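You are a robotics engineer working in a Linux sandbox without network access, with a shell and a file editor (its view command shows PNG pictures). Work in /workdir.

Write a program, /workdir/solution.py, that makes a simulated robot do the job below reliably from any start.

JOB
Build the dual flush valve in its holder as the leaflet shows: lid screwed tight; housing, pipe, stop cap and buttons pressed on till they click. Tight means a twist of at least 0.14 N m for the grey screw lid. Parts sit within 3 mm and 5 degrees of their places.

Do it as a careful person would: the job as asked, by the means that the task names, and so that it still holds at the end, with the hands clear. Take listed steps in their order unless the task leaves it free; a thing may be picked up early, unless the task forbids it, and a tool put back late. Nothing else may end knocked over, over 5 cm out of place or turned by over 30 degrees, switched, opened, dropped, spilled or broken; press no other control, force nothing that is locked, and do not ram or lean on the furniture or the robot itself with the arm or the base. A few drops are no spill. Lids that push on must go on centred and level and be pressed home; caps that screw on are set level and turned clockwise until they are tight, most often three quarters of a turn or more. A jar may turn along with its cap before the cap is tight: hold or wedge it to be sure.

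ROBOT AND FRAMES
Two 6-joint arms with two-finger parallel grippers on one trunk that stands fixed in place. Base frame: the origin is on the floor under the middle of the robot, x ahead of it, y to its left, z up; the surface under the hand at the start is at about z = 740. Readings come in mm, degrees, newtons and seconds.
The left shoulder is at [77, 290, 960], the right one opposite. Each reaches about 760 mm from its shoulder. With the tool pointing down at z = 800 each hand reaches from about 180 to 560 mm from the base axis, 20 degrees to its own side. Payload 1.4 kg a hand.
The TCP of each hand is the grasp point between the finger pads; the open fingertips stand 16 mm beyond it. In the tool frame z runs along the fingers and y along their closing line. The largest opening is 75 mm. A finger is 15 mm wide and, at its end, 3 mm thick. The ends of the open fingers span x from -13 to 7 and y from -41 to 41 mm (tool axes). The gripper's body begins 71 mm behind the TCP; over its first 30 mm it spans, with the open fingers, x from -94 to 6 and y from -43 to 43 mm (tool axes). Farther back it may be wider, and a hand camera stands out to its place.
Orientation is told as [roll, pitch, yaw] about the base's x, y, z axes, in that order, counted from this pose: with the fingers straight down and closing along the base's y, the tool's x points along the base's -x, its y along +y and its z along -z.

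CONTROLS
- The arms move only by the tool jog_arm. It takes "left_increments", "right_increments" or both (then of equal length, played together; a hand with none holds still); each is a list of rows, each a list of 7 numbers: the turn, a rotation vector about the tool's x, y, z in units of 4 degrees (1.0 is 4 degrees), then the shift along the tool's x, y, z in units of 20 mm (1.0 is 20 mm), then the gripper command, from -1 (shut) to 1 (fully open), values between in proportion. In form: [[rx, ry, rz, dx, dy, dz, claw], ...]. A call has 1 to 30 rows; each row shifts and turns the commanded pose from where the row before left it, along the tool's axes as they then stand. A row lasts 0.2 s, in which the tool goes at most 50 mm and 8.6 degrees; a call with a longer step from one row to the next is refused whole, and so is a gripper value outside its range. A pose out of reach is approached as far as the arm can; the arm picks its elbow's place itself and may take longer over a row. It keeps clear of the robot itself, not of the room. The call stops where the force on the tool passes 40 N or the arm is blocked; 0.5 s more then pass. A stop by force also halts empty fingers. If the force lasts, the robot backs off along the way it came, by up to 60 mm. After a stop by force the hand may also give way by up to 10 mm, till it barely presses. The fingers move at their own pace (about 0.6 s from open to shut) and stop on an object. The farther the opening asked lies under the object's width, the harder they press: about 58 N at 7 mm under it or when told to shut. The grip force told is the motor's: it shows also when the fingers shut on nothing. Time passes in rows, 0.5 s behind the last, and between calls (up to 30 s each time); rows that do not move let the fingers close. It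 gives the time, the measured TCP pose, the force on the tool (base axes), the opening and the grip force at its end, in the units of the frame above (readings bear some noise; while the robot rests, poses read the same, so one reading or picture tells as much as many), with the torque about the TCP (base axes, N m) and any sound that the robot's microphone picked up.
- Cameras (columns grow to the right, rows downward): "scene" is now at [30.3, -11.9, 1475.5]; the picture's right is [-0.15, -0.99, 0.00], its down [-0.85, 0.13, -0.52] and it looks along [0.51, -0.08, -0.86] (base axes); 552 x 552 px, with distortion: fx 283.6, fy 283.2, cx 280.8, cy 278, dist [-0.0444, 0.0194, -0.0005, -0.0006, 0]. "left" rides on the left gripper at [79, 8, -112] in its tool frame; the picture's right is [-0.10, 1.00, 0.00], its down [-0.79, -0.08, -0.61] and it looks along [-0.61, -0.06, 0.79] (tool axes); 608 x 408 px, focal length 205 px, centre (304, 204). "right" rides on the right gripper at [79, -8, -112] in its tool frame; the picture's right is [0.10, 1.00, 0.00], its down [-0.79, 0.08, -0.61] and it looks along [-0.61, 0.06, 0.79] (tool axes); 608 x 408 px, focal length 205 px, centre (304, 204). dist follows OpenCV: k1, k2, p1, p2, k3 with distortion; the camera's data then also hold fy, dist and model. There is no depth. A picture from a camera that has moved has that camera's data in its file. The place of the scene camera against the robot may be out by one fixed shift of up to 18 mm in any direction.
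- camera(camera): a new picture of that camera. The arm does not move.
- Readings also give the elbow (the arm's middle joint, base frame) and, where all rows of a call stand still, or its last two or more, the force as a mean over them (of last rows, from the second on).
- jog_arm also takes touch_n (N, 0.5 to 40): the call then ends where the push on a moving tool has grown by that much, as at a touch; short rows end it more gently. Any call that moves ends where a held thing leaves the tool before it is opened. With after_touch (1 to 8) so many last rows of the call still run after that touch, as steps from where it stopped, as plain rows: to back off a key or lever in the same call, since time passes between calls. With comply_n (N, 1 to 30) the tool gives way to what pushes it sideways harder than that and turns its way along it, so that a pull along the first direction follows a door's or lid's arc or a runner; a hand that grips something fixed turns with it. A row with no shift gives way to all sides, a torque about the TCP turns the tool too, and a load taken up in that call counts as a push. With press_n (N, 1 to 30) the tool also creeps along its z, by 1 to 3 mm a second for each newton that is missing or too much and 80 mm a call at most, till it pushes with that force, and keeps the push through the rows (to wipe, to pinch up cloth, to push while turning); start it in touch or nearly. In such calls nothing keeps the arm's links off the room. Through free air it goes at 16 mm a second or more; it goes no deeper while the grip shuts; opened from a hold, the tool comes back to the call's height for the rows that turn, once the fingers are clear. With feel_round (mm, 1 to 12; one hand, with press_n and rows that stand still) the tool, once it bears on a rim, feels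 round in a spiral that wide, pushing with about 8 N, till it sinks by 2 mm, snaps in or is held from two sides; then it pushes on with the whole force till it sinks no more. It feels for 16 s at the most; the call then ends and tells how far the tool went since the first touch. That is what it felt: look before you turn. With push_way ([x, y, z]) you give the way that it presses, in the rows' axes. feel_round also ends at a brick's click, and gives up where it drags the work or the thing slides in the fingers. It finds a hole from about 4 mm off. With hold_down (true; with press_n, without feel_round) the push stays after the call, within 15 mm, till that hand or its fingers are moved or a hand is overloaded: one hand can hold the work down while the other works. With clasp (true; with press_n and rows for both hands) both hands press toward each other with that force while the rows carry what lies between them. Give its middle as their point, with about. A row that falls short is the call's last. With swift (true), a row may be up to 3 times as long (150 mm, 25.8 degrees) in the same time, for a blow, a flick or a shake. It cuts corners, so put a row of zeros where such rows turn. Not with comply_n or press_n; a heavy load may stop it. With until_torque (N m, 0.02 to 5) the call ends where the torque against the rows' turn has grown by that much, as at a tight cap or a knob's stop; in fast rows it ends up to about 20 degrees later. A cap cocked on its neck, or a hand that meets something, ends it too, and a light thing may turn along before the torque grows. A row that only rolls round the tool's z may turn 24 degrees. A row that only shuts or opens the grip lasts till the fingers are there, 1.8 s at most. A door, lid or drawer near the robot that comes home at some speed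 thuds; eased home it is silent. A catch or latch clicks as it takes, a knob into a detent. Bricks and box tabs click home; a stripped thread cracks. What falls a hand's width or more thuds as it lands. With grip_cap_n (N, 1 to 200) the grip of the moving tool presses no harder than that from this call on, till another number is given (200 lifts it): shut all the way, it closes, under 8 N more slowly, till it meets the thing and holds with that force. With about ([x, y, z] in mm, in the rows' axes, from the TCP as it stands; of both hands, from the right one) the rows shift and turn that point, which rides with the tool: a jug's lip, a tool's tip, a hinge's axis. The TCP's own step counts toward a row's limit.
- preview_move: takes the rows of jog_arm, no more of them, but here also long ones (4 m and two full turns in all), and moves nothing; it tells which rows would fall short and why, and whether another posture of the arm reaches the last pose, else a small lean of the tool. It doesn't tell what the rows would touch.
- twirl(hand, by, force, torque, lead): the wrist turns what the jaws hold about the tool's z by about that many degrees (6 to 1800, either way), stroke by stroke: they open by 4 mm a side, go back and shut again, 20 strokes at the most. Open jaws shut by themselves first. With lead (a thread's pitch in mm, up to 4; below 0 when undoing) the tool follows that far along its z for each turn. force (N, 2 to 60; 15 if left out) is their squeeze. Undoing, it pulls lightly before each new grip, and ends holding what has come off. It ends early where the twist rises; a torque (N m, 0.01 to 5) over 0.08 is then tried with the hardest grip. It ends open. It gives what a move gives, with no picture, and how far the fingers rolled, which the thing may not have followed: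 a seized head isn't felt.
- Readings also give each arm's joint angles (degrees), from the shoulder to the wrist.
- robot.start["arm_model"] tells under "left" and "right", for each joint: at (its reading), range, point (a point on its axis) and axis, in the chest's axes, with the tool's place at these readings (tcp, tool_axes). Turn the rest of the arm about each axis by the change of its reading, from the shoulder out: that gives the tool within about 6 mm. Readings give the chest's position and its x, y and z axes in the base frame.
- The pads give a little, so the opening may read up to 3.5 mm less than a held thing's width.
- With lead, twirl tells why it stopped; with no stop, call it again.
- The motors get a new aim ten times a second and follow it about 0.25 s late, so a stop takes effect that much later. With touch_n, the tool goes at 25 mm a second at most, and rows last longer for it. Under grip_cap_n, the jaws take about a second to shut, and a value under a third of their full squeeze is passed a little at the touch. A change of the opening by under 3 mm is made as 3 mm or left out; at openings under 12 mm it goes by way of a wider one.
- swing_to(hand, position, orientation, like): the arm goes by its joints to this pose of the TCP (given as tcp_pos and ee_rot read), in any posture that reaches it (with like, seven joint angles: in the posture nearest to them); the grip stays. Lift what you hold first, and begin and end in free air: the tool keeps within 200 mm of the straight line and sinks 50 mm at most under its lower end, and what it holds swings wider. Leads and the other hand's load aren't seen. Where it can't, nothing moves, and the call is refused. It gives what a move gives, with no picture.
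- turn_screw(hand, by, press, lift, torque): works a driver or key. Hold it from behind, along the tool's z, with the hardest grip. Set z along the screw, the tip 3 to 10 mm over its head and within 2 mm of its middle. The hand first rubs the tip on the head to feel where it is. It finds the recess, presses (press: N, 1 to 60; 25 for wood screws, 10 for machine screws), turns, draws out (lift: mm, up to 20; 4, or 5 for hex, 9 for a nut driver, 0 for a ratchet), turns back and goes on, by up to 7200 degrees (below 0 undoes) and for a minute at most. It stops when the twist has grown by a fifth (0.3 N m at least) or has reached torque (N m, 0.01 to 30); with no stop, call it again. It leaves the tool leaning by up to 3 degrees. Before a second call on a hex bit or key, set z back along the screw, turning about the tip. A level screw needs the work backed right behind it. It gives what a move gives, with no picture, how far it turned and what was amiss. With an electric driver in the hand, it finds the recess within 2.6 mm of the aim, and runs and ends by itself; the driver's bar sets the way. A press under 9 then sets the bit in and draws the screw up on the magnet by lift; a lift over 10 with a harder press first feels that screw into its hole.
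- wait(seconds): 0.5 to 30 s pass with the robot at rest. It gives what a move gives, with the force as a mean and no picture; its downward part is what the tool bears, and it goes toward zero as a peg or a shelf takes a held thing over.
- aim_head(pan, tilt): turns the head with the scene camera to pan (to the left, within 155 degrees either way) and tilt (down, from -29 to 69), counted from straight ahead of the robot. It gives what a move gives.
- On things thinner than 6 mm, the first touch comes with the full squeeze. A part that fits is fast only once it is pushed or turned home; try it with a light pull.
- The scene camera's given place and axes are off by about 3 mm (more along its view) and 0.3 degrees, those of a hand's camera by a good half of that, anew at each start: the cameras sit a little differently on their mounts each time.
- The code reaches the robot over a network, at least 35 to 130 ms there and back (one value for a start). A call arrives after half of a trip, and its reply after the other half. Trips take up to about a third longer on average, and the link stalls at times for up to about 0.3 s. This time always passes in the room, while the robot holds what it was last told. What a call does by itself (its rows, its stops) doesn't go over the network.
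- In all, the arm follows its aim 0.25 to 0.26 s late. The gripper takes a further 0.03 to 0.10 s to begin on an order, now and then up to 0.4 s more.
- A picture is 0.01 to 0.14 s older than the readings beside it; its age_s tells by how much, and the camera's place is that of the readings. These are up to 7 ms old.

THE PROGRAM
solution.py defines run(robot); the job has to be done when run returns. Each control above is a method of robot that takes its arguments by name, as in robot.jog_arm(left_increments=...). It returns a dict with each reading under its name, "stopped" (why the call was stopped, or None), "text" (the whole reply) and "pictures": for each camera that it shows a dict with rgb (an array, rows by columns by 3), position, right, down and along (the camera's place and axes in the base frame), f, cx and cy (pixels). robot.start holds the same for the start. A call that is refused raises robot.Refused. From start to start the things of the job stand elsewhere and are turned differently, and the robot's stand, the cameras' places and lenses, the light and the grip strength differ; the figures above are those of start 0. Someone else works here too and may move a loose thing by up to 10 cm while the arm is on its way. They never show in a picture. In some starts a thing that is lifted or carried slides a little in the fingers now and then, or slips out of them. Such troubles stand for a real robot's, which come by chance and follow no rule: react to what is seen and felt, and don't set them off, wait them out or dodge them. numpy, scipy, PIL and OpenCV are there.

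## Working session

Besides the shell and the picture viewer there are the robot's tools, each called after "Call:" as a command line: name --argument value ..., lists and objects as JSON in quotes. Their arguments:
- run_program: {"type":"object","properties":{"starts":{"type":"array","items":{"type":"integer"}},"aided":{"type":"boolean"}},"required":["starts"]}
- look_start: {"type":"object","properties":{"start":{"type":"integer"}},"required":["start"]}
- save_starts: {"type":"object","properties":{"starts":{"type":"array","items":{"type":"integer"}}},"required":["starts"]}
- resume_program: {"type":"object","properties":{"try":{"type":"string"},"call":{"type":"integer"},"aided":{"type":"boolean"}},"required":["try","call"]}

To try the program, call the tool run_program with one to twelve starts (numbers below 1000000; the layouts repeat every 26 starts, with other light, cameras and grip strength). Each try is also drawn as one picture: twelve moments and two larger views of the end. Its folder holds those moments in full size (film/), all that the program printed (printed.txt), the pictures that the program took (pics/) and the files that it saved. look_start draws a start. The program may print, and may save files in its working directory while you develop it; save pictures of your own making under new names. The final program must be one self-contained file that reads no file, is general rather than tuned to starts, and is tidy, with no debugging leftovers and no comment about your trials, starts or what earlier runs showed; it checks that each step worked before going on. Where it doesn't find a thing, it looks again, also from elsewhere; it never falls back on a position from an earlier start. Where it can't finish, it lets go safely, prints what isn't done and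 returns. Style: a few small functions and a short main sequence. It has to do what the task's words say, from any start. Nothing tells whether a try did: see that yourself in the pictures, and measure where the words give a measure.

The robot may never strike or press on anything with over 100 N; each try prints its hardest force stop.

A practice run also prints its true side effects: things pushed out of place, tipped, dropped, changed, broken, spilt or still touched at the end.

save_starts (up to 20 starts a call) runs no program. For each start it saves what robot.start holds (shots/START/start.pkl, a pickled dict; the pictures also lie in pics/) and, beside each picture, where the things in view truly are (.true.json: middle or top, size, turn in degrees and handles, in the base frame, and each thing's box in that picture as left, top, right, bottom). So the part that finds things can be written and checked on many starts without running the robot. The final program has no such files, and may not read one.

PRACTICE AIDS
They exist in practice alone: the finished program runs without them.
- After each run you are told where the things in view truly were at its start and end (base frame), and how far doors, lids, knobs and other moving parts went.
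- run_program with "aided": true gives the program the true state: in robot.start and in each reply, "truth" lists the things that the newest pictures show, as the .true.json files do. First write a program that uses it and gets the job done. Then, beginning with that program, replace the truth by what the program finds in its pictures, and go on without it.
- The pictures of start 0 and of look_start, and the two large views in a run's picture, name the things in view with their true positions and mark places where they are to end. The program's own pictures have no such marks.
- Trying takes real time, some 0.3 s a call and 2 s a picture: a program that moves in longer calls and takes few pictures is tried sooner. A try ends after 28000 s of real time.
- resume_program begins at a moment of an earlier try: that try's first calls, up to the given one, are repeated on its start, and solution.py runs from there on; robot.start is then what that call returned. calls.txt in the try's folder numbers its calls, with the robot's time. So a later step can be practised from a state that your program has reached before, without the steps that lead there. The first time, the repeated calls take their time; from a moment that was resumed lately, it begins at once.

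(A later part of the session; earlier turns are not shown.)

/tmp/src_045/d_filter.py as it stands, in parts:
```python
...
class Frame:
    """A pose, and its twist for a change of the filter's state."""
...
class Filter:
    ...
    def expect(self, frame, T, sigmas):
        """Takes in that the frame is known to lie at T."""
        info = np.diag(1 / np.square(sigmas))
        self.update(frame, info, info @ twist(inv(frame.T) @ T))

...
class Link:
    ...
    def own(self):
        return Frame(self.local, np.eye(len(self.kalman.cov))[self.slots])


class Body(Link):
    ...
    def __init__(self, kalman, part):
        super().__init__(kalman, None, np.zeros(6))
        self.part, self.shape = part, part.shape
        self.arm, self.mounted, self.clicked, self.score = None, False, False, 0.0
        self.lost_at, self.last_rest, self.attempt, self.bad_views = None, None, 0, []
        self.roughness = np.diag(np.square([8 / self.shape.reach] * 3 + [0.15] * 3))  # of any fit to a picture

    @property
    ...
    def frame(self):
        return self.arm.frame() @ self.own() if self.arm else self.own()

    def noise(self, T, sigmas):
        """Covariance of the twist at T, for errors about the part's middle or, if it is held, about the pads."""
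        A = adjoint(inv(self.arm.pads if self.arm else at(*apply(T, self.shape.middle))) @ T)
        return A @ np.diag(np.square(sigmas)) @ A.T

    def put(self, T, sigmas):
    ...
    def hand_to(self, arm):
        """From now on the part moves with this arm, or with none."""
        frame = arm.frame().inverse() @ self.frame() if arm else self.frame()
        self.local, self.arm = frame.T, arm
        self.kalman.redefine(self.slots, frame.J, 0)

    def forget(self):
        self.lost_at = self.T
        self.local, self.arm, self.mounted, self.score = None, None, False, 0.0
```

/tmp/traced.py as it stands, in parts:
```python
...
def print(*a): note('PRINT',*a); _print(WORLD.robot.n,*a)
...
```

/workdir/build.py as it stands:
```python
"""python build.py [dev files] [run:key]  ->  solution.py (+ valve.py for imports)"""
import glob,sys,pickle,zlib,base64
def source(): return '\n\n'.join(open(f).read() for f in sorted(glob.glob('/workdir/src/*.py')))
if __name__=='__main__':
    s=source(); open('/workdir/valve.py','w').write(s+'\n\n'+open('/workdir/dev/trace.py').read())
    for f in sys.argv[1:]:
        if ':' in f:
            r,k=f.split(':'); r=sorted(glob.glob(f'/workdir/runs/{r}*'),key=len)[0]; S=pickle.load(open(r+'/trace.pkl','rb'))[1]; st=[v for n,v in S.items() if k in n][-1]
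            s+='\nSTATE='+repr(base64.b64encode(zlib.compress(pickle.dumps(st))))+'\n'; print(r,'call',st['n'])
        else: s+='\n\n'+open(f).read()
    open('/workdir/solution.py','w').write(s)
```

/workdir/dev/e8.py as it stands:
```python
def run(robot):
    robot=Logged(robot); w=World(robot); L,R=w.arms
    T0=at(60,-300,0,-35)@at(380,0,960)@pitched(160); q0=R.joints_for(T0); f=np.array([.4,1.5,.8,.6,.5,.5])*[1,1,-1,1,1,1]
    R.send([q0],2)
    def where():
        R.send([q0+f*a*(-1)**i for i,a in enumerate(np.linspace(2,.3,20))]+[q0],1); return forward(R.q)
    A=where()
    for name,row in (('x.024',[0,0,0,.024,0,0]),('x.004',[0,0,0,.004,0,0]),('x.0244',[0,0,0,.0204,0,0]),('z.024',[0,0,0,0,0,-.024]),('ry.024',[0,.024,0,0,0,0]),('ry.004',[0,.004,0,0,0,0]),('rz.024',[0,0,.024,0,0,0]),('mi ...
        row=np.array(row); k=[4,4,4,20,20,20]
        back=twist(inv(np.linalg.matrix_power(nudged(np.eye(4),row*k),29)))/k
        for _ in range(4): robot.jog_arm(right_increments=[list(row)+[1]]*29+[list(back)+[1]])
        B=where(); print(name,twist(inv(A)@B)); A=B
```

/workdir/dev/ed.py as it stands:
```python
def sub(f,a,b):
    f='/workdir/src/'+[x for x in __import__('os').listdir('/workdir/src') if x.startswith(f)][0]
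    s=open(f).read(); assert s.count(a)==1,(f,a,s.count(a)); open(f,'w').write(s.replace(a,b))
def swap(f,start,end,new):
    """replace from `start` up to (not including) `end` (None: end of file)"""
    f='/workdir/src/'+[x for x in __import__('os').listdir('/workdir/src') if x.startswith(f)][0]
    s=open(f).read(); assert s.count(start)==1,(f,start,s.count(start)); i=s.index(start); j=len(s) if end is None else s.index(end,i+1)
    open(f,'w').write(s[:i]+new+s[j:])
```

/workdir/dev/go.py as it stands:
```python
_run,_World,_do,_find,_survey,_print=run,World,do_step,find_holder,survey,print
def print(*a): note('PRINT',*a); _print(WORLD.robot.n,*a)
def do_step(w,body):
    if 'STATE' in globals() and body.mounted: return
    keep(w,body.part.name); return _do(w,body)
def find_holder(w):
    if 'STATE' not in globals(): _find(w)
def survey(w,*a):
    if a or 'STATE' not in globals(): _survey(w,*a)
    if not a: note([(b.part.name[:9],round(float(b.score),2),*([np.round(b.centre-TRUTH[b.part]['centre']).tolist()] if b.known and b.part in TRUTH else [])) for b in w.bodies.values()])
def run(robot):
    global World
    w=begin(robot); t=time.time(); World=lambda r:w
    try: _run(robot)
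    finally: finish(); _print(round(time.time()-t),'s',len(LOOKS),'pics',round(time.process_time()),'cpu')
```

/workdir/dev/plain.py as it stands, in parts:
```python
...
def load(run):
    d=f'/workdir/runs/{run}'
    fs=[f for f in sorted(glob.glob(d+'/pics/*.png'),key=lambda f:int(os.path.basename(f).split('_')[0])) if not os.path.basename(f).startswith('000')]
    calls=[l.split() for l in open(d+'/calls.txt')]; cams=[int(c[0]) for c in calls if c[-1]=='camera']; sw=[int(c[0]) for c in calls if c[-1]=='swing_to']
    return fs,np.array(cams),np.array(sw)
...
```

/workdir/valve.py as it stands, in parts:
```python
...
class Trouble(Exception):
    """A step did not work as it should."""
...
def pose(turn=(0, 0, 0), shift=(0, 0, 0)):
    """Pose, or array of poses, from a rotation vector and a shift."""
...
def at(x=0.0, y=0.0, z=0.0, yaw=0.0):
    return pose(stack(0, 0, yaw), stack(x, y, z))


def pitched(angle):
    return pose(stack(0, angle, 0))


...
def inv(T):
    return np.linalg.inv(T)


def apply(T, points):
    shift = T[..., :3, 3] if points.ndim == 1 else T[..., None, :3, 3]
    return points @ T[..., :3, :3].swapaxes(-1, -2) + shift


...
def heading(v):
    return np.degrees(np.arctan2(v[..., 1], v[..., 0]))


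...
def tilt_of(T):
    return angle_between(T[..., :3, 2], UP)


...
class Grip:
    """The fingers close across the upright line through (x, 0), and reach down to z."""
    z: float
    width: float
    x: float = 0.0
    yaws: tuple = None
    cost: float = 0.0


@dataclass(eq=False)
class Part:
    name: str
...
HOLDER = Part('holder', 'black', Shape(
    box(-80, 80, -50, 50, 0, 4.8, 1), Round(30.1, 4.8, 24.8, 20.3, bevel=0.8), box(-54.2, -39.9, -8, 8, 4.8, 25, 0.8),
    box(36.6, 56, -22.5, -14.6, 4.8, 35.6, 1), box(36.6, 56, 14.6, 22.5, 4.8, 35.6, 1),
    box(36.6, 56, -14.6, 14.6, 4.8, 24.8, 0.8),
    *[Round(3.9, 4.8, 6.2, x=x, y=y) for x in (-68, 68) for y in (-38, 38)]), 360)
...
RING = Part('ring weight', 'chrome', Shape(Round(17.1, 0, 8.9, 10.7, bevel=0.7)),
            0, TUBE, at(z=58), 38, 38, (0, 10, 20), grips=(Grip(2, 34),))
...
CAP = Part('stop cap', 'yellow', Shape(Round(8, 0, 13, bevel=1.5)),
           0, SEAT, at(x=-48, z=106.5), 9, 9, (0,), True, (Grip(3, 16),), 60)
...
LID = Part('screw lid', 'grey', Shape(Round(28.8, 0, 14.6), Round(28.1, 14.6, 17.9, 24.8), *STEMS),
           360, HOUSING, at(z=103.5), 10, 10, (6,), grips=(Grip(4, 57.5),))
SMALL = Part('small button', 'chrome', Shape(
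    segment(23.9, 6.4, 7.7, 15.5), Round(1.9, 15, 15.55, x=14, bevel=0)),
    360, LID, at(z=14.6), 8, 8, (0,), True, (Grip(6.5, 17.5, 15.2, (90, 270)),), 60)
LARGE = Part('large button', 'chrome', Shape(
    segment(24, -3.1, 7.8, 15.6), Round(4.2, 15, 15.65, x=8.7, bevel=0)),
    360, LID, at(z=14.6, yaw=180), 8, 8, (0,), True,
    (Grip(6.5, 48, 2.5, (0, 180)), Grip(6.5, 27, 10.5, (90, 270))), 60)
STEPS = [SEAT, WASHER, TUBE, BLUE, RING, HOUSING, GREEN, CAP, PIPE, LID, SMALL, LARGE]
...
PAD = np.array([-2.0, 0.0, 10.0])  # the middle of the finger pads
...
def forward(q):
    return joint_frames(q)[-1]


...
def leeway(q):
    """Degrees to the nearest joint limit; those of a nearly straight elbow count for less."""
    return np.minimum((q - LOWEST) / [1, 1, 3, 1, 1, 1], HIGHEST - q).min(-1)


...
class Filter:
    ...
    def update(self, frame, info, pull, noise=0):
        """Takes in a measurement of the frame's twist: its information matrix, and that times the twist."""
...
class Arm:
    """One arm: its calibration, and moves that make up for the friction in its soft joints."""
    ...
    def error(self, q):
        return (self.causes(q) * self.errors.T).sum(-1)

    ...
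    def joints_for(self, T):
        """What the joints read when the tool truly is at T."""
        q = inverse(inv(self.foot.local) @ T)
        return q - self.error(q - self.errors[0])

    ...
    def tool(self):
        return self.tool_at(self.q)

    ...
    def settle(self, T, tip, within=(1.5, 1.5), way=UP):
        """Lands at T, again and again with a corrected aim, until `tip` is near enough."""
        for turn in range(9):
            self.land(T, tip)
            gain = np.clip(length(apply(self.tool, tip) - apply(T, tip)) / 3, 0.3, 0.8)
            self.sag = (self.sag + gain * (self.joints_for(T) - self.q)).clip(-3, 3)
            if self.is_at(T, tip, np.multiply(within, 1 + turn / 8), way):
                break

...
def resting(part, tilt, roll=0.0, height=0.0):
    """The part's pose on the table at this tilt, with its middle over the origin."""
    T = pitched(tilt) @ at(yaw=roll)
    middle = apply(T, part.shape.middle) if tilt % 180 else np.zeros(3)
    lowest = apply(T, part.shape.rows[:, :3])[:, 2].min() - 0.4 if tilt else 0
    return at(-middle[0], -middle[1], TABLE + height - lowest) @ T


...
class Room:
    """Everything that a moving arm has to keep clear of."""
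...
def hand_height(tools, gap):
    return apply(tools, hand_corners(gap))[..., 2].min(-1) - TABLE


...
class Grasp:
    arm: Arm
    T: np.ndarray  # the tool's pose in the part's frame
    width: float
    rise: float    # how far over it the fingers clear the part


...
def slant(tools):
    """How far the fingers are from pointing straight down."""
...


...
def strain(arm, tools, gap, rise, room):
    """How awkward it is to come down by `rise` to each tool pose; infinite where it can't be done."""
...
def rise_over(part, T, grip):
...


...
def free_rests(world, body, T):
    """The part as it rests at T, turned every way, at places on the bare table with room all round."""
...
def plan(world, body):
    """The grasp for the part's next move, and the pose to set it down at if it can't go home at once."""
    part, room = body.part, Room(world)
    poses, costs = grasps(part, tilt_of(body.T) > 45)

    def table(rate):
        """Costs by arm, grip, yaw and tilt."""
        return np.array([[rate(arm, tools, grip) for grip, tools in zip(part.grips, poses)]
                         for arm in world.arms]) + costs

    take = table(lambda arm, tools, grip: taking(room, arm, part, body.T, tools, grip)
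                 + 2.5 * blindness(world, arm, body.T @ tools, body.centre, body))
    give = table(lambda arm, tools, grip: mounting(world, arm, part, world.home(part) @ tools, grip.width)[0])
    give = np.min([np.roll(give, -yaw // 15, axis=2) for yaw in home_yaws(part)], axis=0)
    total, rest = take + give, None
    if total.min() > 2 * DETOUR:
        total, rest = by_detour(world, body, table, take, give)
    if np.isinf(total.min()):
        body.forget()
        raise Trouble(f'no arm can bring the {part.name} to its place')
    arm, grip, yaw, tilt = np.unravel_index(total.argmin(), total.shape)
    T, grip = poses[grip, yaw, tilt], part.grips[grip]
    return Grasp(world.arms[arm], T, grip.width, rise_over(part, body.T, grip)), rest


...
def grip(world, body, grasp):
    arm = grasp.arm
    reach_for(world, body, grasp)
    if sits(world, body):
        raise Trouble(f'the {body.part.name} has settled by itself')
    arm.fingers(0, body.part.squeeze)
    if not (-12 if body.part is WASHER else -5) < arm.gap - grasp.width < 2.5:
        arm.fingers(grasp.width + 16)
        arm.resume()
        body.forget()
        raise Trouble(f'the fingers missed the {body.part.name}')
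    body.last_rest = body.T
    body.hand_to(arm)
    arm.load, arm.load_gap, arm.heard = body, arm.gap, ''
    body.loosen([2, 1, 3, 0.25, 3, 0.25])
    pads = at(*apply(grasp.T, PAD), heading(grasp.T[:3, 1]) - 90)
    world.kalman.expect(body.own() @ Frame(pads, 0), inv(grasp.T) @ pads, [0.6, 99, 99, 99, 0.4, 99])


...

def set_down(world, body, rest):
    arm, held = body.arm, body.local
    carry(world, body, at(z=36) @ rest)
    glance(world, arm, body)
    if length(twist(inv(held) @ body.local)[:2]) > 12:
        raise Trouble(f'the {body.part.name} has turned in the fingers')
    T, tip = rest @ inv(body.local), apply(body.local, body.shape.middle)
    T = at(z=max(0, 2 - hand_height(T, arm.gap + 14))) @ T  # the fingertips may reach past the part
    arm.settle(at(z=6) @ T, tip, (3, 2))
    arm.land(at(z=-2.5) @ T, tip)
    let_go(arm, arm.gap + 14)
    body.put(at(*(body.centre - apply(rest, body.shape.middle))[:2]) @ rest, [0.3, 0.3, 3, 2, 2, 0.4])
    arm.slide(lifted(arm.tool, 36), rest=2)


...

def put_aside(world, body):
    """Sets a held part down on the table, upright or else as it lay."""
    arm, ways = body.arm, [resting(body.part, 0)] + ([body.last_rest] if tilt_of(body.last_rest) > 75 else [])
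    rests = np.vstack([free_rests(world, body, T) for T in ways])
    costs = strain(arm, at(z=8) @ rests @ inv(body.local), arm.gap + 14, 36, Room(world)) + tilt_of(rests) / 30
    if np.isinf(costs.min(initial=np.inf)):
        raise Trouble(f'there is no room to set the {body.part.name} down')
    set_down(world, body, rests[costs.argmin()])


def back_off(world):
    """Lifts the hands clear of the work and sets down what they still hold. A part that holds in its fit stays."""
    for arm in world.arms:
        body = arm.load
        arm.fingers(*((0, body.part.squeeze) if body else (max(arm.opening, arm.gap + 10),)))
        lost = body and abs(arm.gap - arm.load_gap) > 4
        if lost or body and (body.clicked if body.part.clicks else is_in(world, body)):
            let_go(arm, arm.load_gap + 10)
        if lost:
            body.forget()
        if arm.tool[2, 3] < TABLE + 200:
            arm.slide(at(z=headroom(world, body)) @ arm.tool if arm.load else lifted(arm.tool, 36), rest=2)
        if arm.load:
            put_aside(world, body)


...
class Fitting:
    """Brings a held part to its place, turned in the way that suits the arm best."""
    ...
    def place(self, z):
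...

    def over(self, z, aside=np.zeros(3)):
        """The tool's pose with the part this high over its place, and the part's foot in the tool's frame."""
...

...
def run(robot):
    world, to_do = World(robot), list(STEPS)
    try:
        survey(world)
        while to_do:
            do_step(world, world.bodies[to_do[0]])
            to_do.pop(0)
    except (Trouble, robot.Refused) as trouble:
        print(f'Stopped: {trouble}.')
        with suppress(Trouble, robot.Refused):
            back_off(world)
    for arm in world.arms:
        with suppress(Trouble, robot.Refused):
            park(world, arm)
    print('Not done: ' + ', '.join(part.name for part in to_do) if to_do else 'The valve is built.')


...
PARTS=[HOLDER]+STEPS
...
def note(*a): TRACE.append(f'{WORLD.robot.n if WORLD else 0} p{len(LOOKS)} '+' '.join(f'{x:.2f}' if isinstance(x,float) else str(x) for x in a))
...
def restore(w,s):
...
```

```bash
cd /workdir && cat > dev/yawstat.py <<'E'
import sys,glob,pickle,numpy as np
sys.path.insert(0,'.')
from valve import leeway
np.set_printoptions(suppress=True,precision=1,linewidth=200)
for d in sorted(sum([glob.glob(f'runs/{r}_*') for r in sys.argv[1:]],[])):
    L,S=pickle.load(open(d+'/trace.pkl','rb')); t=L[-1]['truth']
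    lee=[(round(float(leeway(l['state']['arms'][l['arm']=='right'][0]['q'])),1),l['body']) for l in L if l['body']]
    y=lambda n:t[n]['yaw']; h=min((-90,-135,-45,90,0,180,45,135),key=lambda a:abs(a-y('valve seat')))
    w=lambda a,m=360:int((a-h+m/2)%m-m/2)
    print(d[5:].ljust(13),'seat',w(y('valve seat')),'hous',w(y('housing'),90),'lid',w(y('screw lid')),'small',w(y('small button')),'large',w(y('large button')),' leeway',min(lee),sum(x<0.5 for x,_ in lee))
E
python dev/yawstat.py 034 039 042 044
```

```text
034_start55   seat 0 hous 0 lid -1 small 1 large -2  leeway (3.5, 'green float') 0
034_start69   seat 0 hous 1 lid 0 small 1 large 2  leeway (0.8, 'green float') 0
034_start70   seat -1 hous 0 lid 0 small 1 large 2  leeway (0.3, 'green float') 1
034_start71   seat -1 hous 22 lid -2 small -4 large -2  leeway (1.3, 'housing') 0
034_start72   seat -1 hous -1 lid -1 small -2 large -1  leeway (3.4, 'large button') 0
034_start73   seat 0 hous 0 lid 0 small 0 large 1  leeway (3.5, 'screw lid') 0
034_start74   seat -1 hous -1 lid -1 small -2 large -1  leeway (1.1, 'screw lid') 0
034_start75   seat -1 hous -1 lid 0 small -3 large 0  leeway (5.5, 'screw lid') 0
034_start76   seat -1 hous -1 lid 0 small 0 large 0  leeway (2.8, 'stop cap') 0
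034_start77   seat -1 hous -1 lid -1 small 0 large 0  leeway (7.5, 'stop cap') 0
034_start82   seat -1 hous -1 lid 0 small 0 large -1  leeway (1.7, 'green float') 0
034_start94   seat -1 hous -2 lid -1 small 0 large 0  leeway (2.6, 'green float') 0
039_start100  seat 0 hous -1 lid 0 small 0 large 1  leeway (2.6, 'green float') 0
039_start101  seat -1 hous 0 lid 1 small -1 large 1  leeway (5.7, 'screw lid') 0
039_start102  seat -1 hous -1 lid 0 small -1 large 0  leeway (4.4, 'large button') 0
039_start103  seat -1 hous -1 lid 0 small -3 large -2  leeway (5.8, 'small button') 0
039_start104  seat -1 hous -1 lid -1 small 1 large 0  leeway (4.0, 'green float') 0
039_start105  seat -1 hous 0 lid 0 small 0 large 1  leeway (6.1, 'green float') 0
039_start106  seat -1 hous -1 lid 0 small 0 large 0  leeway (3.4, 'large button') 0
039_start107  seat -1 hous -2 lid -2 small -1 large -2  leeway (3.6, 'green float') 0
039_start108  seat -1 hous -1 lid 2 small 1 large 2  leeway (1.7, 'green float') 0
039_start109  seat -1 hous -1 lid -166 small -55 large 82  leeway (6.2, 'green float') 0
039_start110  seat -1 hous -1 lid -1 small -1 large 1  leeway (2.1, 'screw lid') 0
039_start111  seat 0 hous 0 lid 0 small 2 large 0  leeway (5.3, 'large button') 0
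042_start112  seat -1 hous -2 lid -3 small -4 large -1  leeway (5.4, 'housing') 0
042_start113  seat -1 hous -1 lid 0 small 0 large -2  leeway (2.0, 'valve seat') 0
042_start114  seat -1 hous -1 lid 0 small 0 large -1  leeway (5.2, 'stop cap') 0
042_start115  seat 0 hous -1 lid 0 small 0 large -1  leeway (1.9, 'green float') 0
042_start116  seat -1 hous -6 lid -3 small -4 large -3  leeway (3.6, 'housing') 0
042_start117  seat 0 hous 0 lid 1 small 2 large 0  leeway (4.5, 'stop cap') 0
042_start118  seat -1 hous -1 lid 1 small 0 large 1  leeway (1.6, 'large button') 0
042_start119  seat 0 hous -12 lid 31 small 102 large -125  leeway (11.8, 'housing') 0
042_start120  seat -1 hous -1 lid 1 small 1 large 2  leeway (1.7, 'green float') 0
042_start121  seat 0 hous 1 lid 1 small 2 large 1  leeway (7.6, 'lift tube') 0
042_start122  seat -1 hous 0 lid -1 small 0 large 0  leeway (-0.3, 'green float') 1
042_start123  seat 1 hous 1 lid 1 small 0 large 3  leeway (3.1, 'housing') 0
044_start100  seat 1 hous 0 lid 0 small 1 large 0  leeway (5.1, 'screw lid') 0
044_start102  seat 0 hous 0 lid -1 small 0 large 1  leeway (1.2, 'large button') 0
044_start124  seat 0 hous 0 lid -1 small 0 large -1  leeway (2.1, 'large button') 0
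044_start135  seat -1 hous -1 lid -1 small -1 large 1  leeway (1.1, 'green float') 0
044_start136  seat -1 hous -1 lid 0 small 0 large 1  leeway (4.9, 'seal washer') 0
044_start137  seat -1 hous -3 lid -3 small -2 large -3  leeway (4.0, 'large button') 0
044_start138  seat -1 hous -2 lid -2 small -3 large -1  leeway (5.1, 'housing') 0
044_start139  seat -1 hous -1 lid 0 small 3 large 1  leeway (2.1, 'valve seat') 0
044_start140  seat 1 hous 22 lid -174 small 14 large -60  leeway (4.6, 'stop cap') 0
044_start141  seat -1 hous -2 lid -1 small -1 large -2  leeway (-2.0, 'green float') 16
044_start142  seat -1 hous 0 lid 0 small 0 large 0  leeway (4.1, 'large button') 0
044_start74   seat -1 hous -2 lid -2 small 5 large 135  leeway (4.0, 'screw lid') 0
```

```bash
cd /workdir && cat > dev/yawstat2.py <<'E'
import sys,glob,pickle,numpy as np
sys.path.insert(0,'.')
from valve import *
rows=[]
for d in sorted(sum([glob.glob(f'runs/{r}_*') for r in sys.argv[1:]],[])):
    L,S=pickle.load(open(d+'/trace.pkl','rb'))
    idx=[i for i,l in enumerate(L) if l['body']=='small button' and l['state']['bodies'][PARTS.index(SMALL)][1]]
    if not idx or abs(L[-1]['truth']['small button']['centre'][2]-898)>3: continue
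    i=idx[-2]; l=L[i]; s=l['state']; loc,arm,_,_=s['bodies'][PARTS.index(SMALL)]
    a,foot,mount=s['arms'][arm=='right']; A=Arm.__new__(Arm); A.__dict__.update(a); tool=foot@forward(a['q']+A.error(a['q']))
    T=tool@loc; B=lambda p:s['bodies'][PARTS.index(p)][0]
    hy=heading(B(HOLDER)[:3,0]); t=l['truth']; h=min((-90,-135,-45,90,0,180,45,135),key=lambda a:abs(a-t['valve seat']['yaw']))
    w=lambda a,m=360:(a+m/2)%m-m/2
    inhand=w(heading(tool[:3,1])-heading(T[:3,0]),180); toolyaw=w(heading(tool[:3,1])-hy,180)
    e=L[-1]['truth']
    rows.append((w(heading(B(LID)[:3,0])-hy),w(t['screw lid']['yaw']-h),w(heading(T[:3,0])-hy),toolyaw,w(t['small button']['yaw']-h),w(e['small button']['yaw']-h),inhand))
    print(d[5:].ljust(13),'lid est %.1f true %d | small est %.1f tool %.1f true %d end %d | inhand %.1f'%rows[-1])
r=np.array(rows); print('lid err',(r[:,0]-r[:,1]).std(),'small est err',(r[:,2]-r[:,4]).std(),'tool as est',(r[:,3]-r[:,4]).std(),'mean of both',((r[:,3]+r[:,2])/2-r[:,4]).std(),'end',r[:,5].std())
E
python dev/yawstat2.py 034 039 042 044
```

```text
034_start55   lid est 0.6 true -1 | small est 0.6 tool 0.5 true 0 end 1 | inhand -0.1
034_start69   lid est -0.2 true -1 | small est -0.6 tool -0.4 true -1 end 1 | inhand 0.3
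034_start70   lid est 0.0 true -1 | small est -0.1 tool -0.9 true 0 end 1 | inhand -0.8
034_start71   lid est -1.3 true -2 | small est -1.2 tool -3.8 true -4 end -4 | inhand -2.6
034_start72   lid est -1.5 true -2 | small est -1.8 tool -2.6 true -3 end -2 | inhand -0.7
034_start73   lid est -0.9 true -1 | small est -0.6 tool -0.7 true -1 end 0 | inhand -0.1
034_start74   lid est -1.1 true -2 | small est -1.4 tool -2.5 true -3 end -2 | inhand -1.1
034_start75   lid est -0.2 true 0 | small est -0.1 tool -2.8 true -3 end -3 | inhand -2.7
034_start76   lid est 0.2 true -1 | small est 0.2 tool 0.1 true 0 end 0 | inhand -0.1
034_start77   lid est -0.4 true -1 | small est -0.2 tool 0.4 true 0 end 0 | inhand 0.6
034_start82   lid est 1.5 true 1 | small est 2.1 tool 0.8 true 1 end 0 | inhand -1.3
034_start94   lid est 0.0 true -1 | small est 0.0 tool 0.1 true 0 end 0 | inhand 0.1
039_start100  lid est 0.0 true -1 | small est -0.0 tool -0.2 true 0 end 0 | inhand -0.1
039_start101  lid est 0.9 true 0 | small est 0.7 tool -1.3 true -2 end -1 | inhand -2.0
039_start102  lid est -0.7 true -1 | small est -1.1 tool -1.5 true -2 end -1 | inhand -0.5
039_start103  lid est -0.2 true 0 | small est -0.1 tool -3.0 true -3 end -3 | inhand -2.9
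039_start104  lid est 0.8 true -1 | small est 0.7 tool 0.5 true 1 end 1 | inhand -0.2
039_start105  lid est 0.8 true 0 | small est 0.6 tool 0.1 true 0 end 0 | inhand -0.6
039_start106  lid est 0.2 true -1 | small est -0.1 tool -0.2 true -1 end 0 | inhand -0.1
039_start107  lid est -1.8 true -2 | small est -2.2 tool -2.3 true -2 end -1 | inhand -0.1
039_start108  lid est 2.1 true 3 | small est 2.4 tool 2.2 true 2 end 1 | inhand -0.3
039_start110  lid est -0.3 true -1 | small est -0.3 tool -1.2 true -1 end -1 | inhand -1.0
039_start111  lid est -0.4 true -1 | small est -0.5 tool -0.3 true -1 end 2 | inhand 0.2
042_start112  lid est -2.2 true -3 | small est -2.3 tool -3.8 true -4 end -4 | inhand -1.4
042_start113  lid est 0.2 true 0 | small est -0.0 tool -0.5 true 0 end 0 | inhand -0.4
042_start114  lid est 0.2 true 0 | small est 0.1 tool -0.6 true -1 end 0 | inhand -0.7
042_start115  lid est 0.6 true 0 | small est 0.4 tool 0.0 true 0 end 0 | inhand -0.3
042_start116  lid est -3.2 true -4 | small est -3.1 tool -4.2 true -4 end -4 | inhand -1.1
042_start117  lid est 0.7 true 0 | small est 0.3 tool 0.5 true 0 end 2 | inhand 0.2
042_start118  lid est 2.0 true 2 | small est 2.1 tool 1.8 true 2 end 0 | inhand -0.3
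042_start120  lid est 1.4 true 1 | small est 1.1 tool 0.8 true 1 end 1 | inhand -0.3
042_start121  lid est 1.4 true 0 | small est 1.1 tool 0.6 true 0 end 2 | inhand -0.5
042_start122  lid est -0.4 true -1 | small est -0.3 tool 0.3 true 0 end 0 | inhand 0.6
042_start123  lid est 0.5 true -1 | small est 0.5 tool -3.5 true -3 end 0 | inhand -4.0
044_start100  lid est -1.1 true -2 | small est -1.1 tool -0.8 true -1 end 1 | inhand 0.3
044_start102  lid est -0.7 true -2 | small est -1.3 tool -1.5 true -2 end 0 | inhand -0.1
044_start124  lid est -1.5 true -2 | small est -1.8 tool -1.8 true -2 end 0 | inhand -0.0
044_start135  lid est -0.5 true -1 | small est -0.5 tool -0.7 true -1 end -1 | inhand -0.2
044_start136  lid est 0.2 true 0 | small est 0.2 tool 0.0 true 0 end 0 | inhand -0.2
044_start137  lid est -2.9 true -3 | small est -2.8 tool -2.8 true -3 end -2 | inhand -0.0
044_start138  lid est -1.5 true -2 | small est -1.4 tool -2.8 true -3 end -3 | inhand -1.3
044_start139  lid est 1.2 true -1 | small est 1.2 tool 1.6 true 2 end 3 | inhand 0.4
044_start140  lid est 13.6 true -175 | small est 14.2 tool 15.1 true 15 end 14 | inhand 0.9
044_start141  lid est -1.0 true -1 | small est -0.9 tool -1.1 true -1 end -1 | inhand -0.2
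044_start142  lid est -0.3 true -1 | small est -0.6 tool -1.3 true -1 end 0 | inhand -0.7
lid err 27.70896009326626 small est err 0.9799565705196975 tool as est 0.3722266007718046 mean of both 0.5593061604736413 end 2.65329983228432
```

```bash
cd /workdir && PYTHONPATH=dev python - <<'E'
from ed import *
# reach check, less wind-up
sub('e','''        """Lands at T, again and again with a corrected aim, until `tip` is near enough."""
        for turn in range(9):''','''        """Lands at T, again and again with a corrected aim, until `tip` is near enough."""
        if leeway(self.joints_for(T)) < -0.7:
            raise Trouble('the arm cannot get there')
        for turn in range(9):''')
sub('e','self.q)).clip(-3, 3)','self.q)).clip(-1.5, 1.5)')
# flat faces
sub('b','''    cost: float = 0.0


@dataclass(eq=False)''','''    cost: float = 0.0
    flat: bool = False  # whether a pad meets a flat face


@dataclass(eq=False)''')
sub('b','(Grip(6.5, 17.5, 15.2, (90, 270)),), 60)','(Grip(6.5, 17.5, 15.2, (90, 270), flat=True),), 60)')
sub('b','Grip(6.5, 27, 10.5, (90, 270))), 60)','Grip(6.5, 27, 10.5, (90, 270), flat=True)), 60)')
sub('i','''    rise: float    # how far over it the fingers clear the part
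''','''    flat: bool
    rise: float    # how far over it the fingers clear the part
''')
sub('i','T, grip.width, rise_over(part, body.T, grip)), rest','T, grip.width, grip.flat, rise_over(part, body.T, grip)), rest')
sub('d','''        self.lost_at, self.last_rest, self.attempt, self.bad_views = None, None, 0, []
''','''        self.lost_at, self.last_rest, self.attempt, self.bad_views = None, None, 0, []
        self.squared = False  # held with a flat face against a pad, so that it can't turn about the upright
''')
sub('d','''        return A @ np.diag(np.square(sigmas)) @ A.T
''','''        return A @ np.diag(np.square(sigmas) * [1, 1, not self.squared, 1, 1, 1]) @ A.T
''')
sub('d','''        self.local, self.arm = frame.T, arm
''','''        self.local, self.arm, self.squared = frame.T, arm, False
''')
sub('j','''    world.kalman.expect(body.own() @ Frame(pads, 0), inv(grasp.T) @ pads, [0.6, 99, 99, 99, 0.4, 99])
''','''    play = [0.6, 99, 0.15 if grasp.flat else 99, 99, 0.4, 99]
    world.kalman.expect(body.own() @ Frame(pads, 0), inv(grasp.T) @ pads, play)
    body.squared = grasp.flat
''')
# setting down
sub('j','''def set_down(world, body, rest):
''','''def drop_height(arm, tools):
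    """How far over the table a part has to be let go, as the opening hand may reach past it."""
    return (2 - hand_height(tools, arm.gap + 14)).clip(0)


def set_down(world, body, rest):
''')
sub('j','''    T = at(z=max(0, 2 - hand_height(T, arm.gap + 14))) @ T  # the fingertips may reach past the part
''','''    T = at(z=drop_height(arm, T)) @ T
''')
swap('j','def put_aside(world, body):','def back_off(world):','''def put_aside(world, body):
    """Sets a held part down upright or else as it lay. If the hand needs that, it is tipped and left to settle."""
    arm, ways = body.arm, [resting(body.part, 0)] + ([body.last_rest] if tilt_of(body.last_rest) > 75 else [])
    level, tips = np.vstack([free_rests(world, body, T) for T in ways]), np.arange(-45, 46, 15)[:, None]
    tools = level @ inv(body.local) @ pose(shift=PAD) @ pitched(tips) @ pose(shift=-PAD)
    drops = drop_height(arm, tools)
    costs = strain(arm, at(z=drops) @ tools, arm.gap + 14, 36, Room(world)) + drops + tilt_of(level) / 30 + abs(tips)
    if np.isinf(costs.min(initial=np.inf)):
        raise Trouble(f'there is no room to set the {body.part.name} down')
    tip, spot = np.unravel_index(costs.argmin(), costs.shape)
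    set_down(world, body, tools[tip, spot] @ body.local)
    if tips[tip]:
        body.forget()


''')
sub('k','''        with suppress(Trouble, robot.Refused):
            back_off(world)
    for arm''','''        for _ in range(4):
            with suppress(Trouble, robot.Refused):
                back_off(world)
                break
    for arm''')
E
sed -n 1,58p src/d_filter.py; diff -r /tmp/src_045 src | grep '^>' | awk 'length>122'; python build.py dev/trace.py dev/go.py; cat dev/redo.py
```

```text
# ---------------------------------------------------------------- estimation

class Frame:
    """A pose, and its twist for a change of the filter's state."""

    def __init__(self, T, J):
        self.T, self.J = T, J

    def __matmul__(self, other):
        return Frame(self.T @ other.T, adjoint(other.T) @ self.J + other.J)

    def inverse(self):
        return Frame(inv(self.T), -adjoint(inv(self.T)) @ self.J)


class Filter:
    """Kalman filter over the errors of its members' estimates."""

    def __init__(self):
        self.cov, self.members = np.zeros((0, 0)), []

    def join(self, member, sigmas):
        member.slots = slice(len(self.cov), len(self.cov) + len(sigmas))
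        self.cov = block_diag(self.cov, np.diag(np.square(sigmas)))
        self.members.append(member)

    def spread(self, frame):
        return frame.J @ self.cov @ frame.J.T

    def update(self, frame, info, pull, noise=0):
        """Takes in a measurement of the frame's twist: its information matrix, and that times the twist."""
        shared = self.cov @ frame.J.T
        gain = shared @ inv(np.eye(6) + info @ (frame.J @ shared + noise))
        self.cov = self.cov - gain @ info @ shared.T
        self.cov = (self.cov + self.cov.T) / 2
        for member in self.members:
            member.nudge(gain[member.slots] @ pull)

    def expect(self, frame, T, sigmas):
        """Takes in that the frame is known to lie at T."""
        info = np.diag(1 / np.square(sigmas))
        self.update(frame, info, info @ twist(inv(frame.T) @ T))

    def redefine(self, slots, J, noise):
        """Some slots become a linear function of the state, plus noise."""
        F = np.eye(len(self.cov))
        F[slots] = J
        self.cov = F @ self.cov @ F.T
        self.cov[slots, slots] += noise


class Link:
    """A pose that the filter estimates."""

    def __init__(self, kalman, T, sigmas):
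        self.kalman, self.local = kalman, T
        kalman.join(self, sigmas)

"""Replays the looks of one part's step from its saved state, with the filter's steps between them emulated."""
import sys; sys.path.insert(0,'/workdir/dev'); sys.path.insert(0,'/workdir')
from show import *
np.set_printoptions(suppress=True,precision=1,linewidth=200)
World.look=valve._look
def arms_only(w,s):
    for a,(d,f,m) in zip(w.arms,s['arms']): a.__dict__.update({k:d[k] for k in ('q','gap','way','opening')})
def redo(run,part,before=None,after=None,loaded=None):
    w,L,S=loaded or load(run)
    if part.name not in S: return
    restore(w,S[part.name]); b=w.bodies[part]; k=list(w.bodies).index(part); ids=[i for i,l in enumerate(L) if l['body']==part.name and l['state']['n']>S[part.name]['n']]
    was_over=False; last=None
    for i in ids:
        l=L[i]; local,held,_,_=l['state']['bodies'][k]; a=w.arms[l['arm']=='right']
        if l['seek'] or local is None or not b.known: return
        if held and not b.arm:
            b.hand_to(a); a.load=b; b.loosen([2,1,3,.25,3,.25]); T=inv(b.local)
            pads=at(*apply(T,PAD),heading(T[:3,1])-90); off=np.array([0,0,0.]) 
            grip=min(part.grips,key=lambda g:abs(g.width-l['state']['arms'][l['arm']=='right'][0]['gap']))
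            tool=inv(local); pads=at(*apply(tool,PAD),heading(tool[:3,1])-90)
            w.kalman.expect(b.own()@Frame(pads,0),inv(tool)@pads,[.6,99,99,99,.4,99])
            arms_only(w,l['state']); b.loosen([.7,1,.7,.1,.1,.7]); was_over=False
        elif b.arm and not held:
            if was_over: return
            a.load=None; b.put(local,[.3,.3,3,2,2,.4])
        arms_only(w,l['state'])
        if b.arm and not was_over and last is not None and last[1] and length(a.q-last[0])>1:
            allow_for_sliding(b)
            if w.is_over_home(b,b.T,15):
                was_over=True; (before or (lambda *a:0))(w,b,l,i,'approach')
                if part is not SEAT: w.bodies[part.base].loosen(LOOSE(part))
        last=(a.q.copy(),b.arm)
        a.refresh(); pic=Picture(shot_of(l),a); w.shoot=lambda arm:pic
        (before or (lambda *a:0))(w,b,l,i,was_over)
        sc=glance(w,a,b); (after or (lambda *a:0))(w,b,l,i,was_over,sc)
def LOOSE(part): return [.3,.3,3 if part.base is LID else .7,.2,.2,.1]
if __name__=='__main__':
    part=[p for p in STEPS if p.name==sys.argv[1]][0]; tr=World.track; ON=[0]
    def track(w,arm,pic,body,doubt):
        b=w.bodies[part]; o,c=offset(w,b),arm.tool[:3,3]; r=tr(w,arm,pic,body,doubt)
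        if ON[0] and r: print('     ',body.part.name.ljust(14),'%.2f'%r,'offset',offset(w,b)-o,'tool',arm.tool[:3,3]-c)
        return r
    World.track=track
    def before(w,b,l,i,over): ON[0]=over is True and ON.append(0) is None and len(ON)<4
    def after(w,b,l,i,over,sc): print(i+1,'%.2f'%(sc or 0),offset(w,b),'err',b.centre-l['truth'][part.name]['centre'])
    for run in sys.argv[2:]: del ON[1:]; print(run); redo(run,part,before,after)
```

```bash
cd /workdir && cat > dev/badhold.py <<'E'
_enter=Fitting.enter; SPOILT=set()
def enter(f):
    b=f.body
    if f.part in (SMALL,LARGE,RING,CAP,LID) and f.part not in SPOILT and slant(f.over(0)[0])>29:
        SPOILT.add(f.part); c=pose(shift=apply(b.local,b.shape.middle)); now=slant(f.over(0)[0])
        ways=[c@pitched(s*min(25,62-now))@inv(c)@b.local for s in (1,-1)]
        b.local=max(ways,key=lambda L:slant(f.place(0)@inv(L))); note('SPOILT',f.part.name,now,slant(f.over(0)[0]))
        raise Trouble('test: badly held')
    return _enter(f)
Fitting.enter=enter
_set_down=set_down
def set_down(w,body,rest):
    note('set_down',body.part.name,'tilt',float(tilt_of(rest)),'slant',float(slant(rest@inv(body.local))),'drop',float(drop_height(body.arm,rest@inv(body.local))))
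    return _set_down(w,body,rest)
E
python build.py dev/trace.py dev/go.py dev/badhold.py && python - <<'E'
# offline check of put_aside on a saved state with a spoilt estimate
import sys,pickle,time; sys.path.insert(0,'dev'); sys.path.insert(0,'.')
from show import *
import valve
w,L,S=load('042_start117'); restore(w,S['large button']); b=w.bodies[LARGE]
l=[l for l in L if l['body']=='large button' and l['state']['bodies'][-1][1]][2]; restore(w,l['state']); b.last_rest=resting(LARGE,0)
valve.set_down=lambda w,body,rest:print('tilt',tilt_of(rest),'slant',slant(rest@inv(body.local)),'drop',drop_height(body.arm,rest@inv(body.local)),rest[:3,3])
L0,arm=b.local,b.arm
for ang in (0,8,16,24,45,-8,-16,-45,-70):
    c=pose(shift=apply(L0,b.shape.middle)); b.local,b.arm=c@pitched(ang)@inv(c)@L0,arm; t=time.time(); print(ang,end=' ')
    try: put_aside(w,b)
    except Trouble as e: print(e)
print(time.time()-t)
E
```

```text
0 tilt 0.0 slant 42.560702608682135 drop 0.0 [482.3 187.7 740. ]
8 tilt 0.0 slant 50.56051815172444 drop 0.0 [482.3 292.3 740. ]
16 tilt 14.999817709101862 slant 43.56067668581886 drop 0.0 [448.1 114.7 739.5]
24 tilt 14.999817709101862 slant 51.56049817747629 drop 0.0 [360.9   0.  739.4]
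45 tilt 44.99942646517674 slant 42.560702608682135 drop 0.0 [442.8 123.9 740.8]
-8 tilt 0.0 slant 34.56095372866875 drop 0.0 [485.3 285.  740. ]
-16 tilt 0.0 slant 26.561333578119815 drop 0.0 [380.   87.3 740. ]
-45 tilt 0.0 slant 2.4562444013336915 drop 0.25325946831037527 [375.2  99.  740. ]
-70 tilt 0.0 slant 27.441384639565086 drop 3.568355321413378 [372.7 100.  740. ]
0.8170804977416992
```

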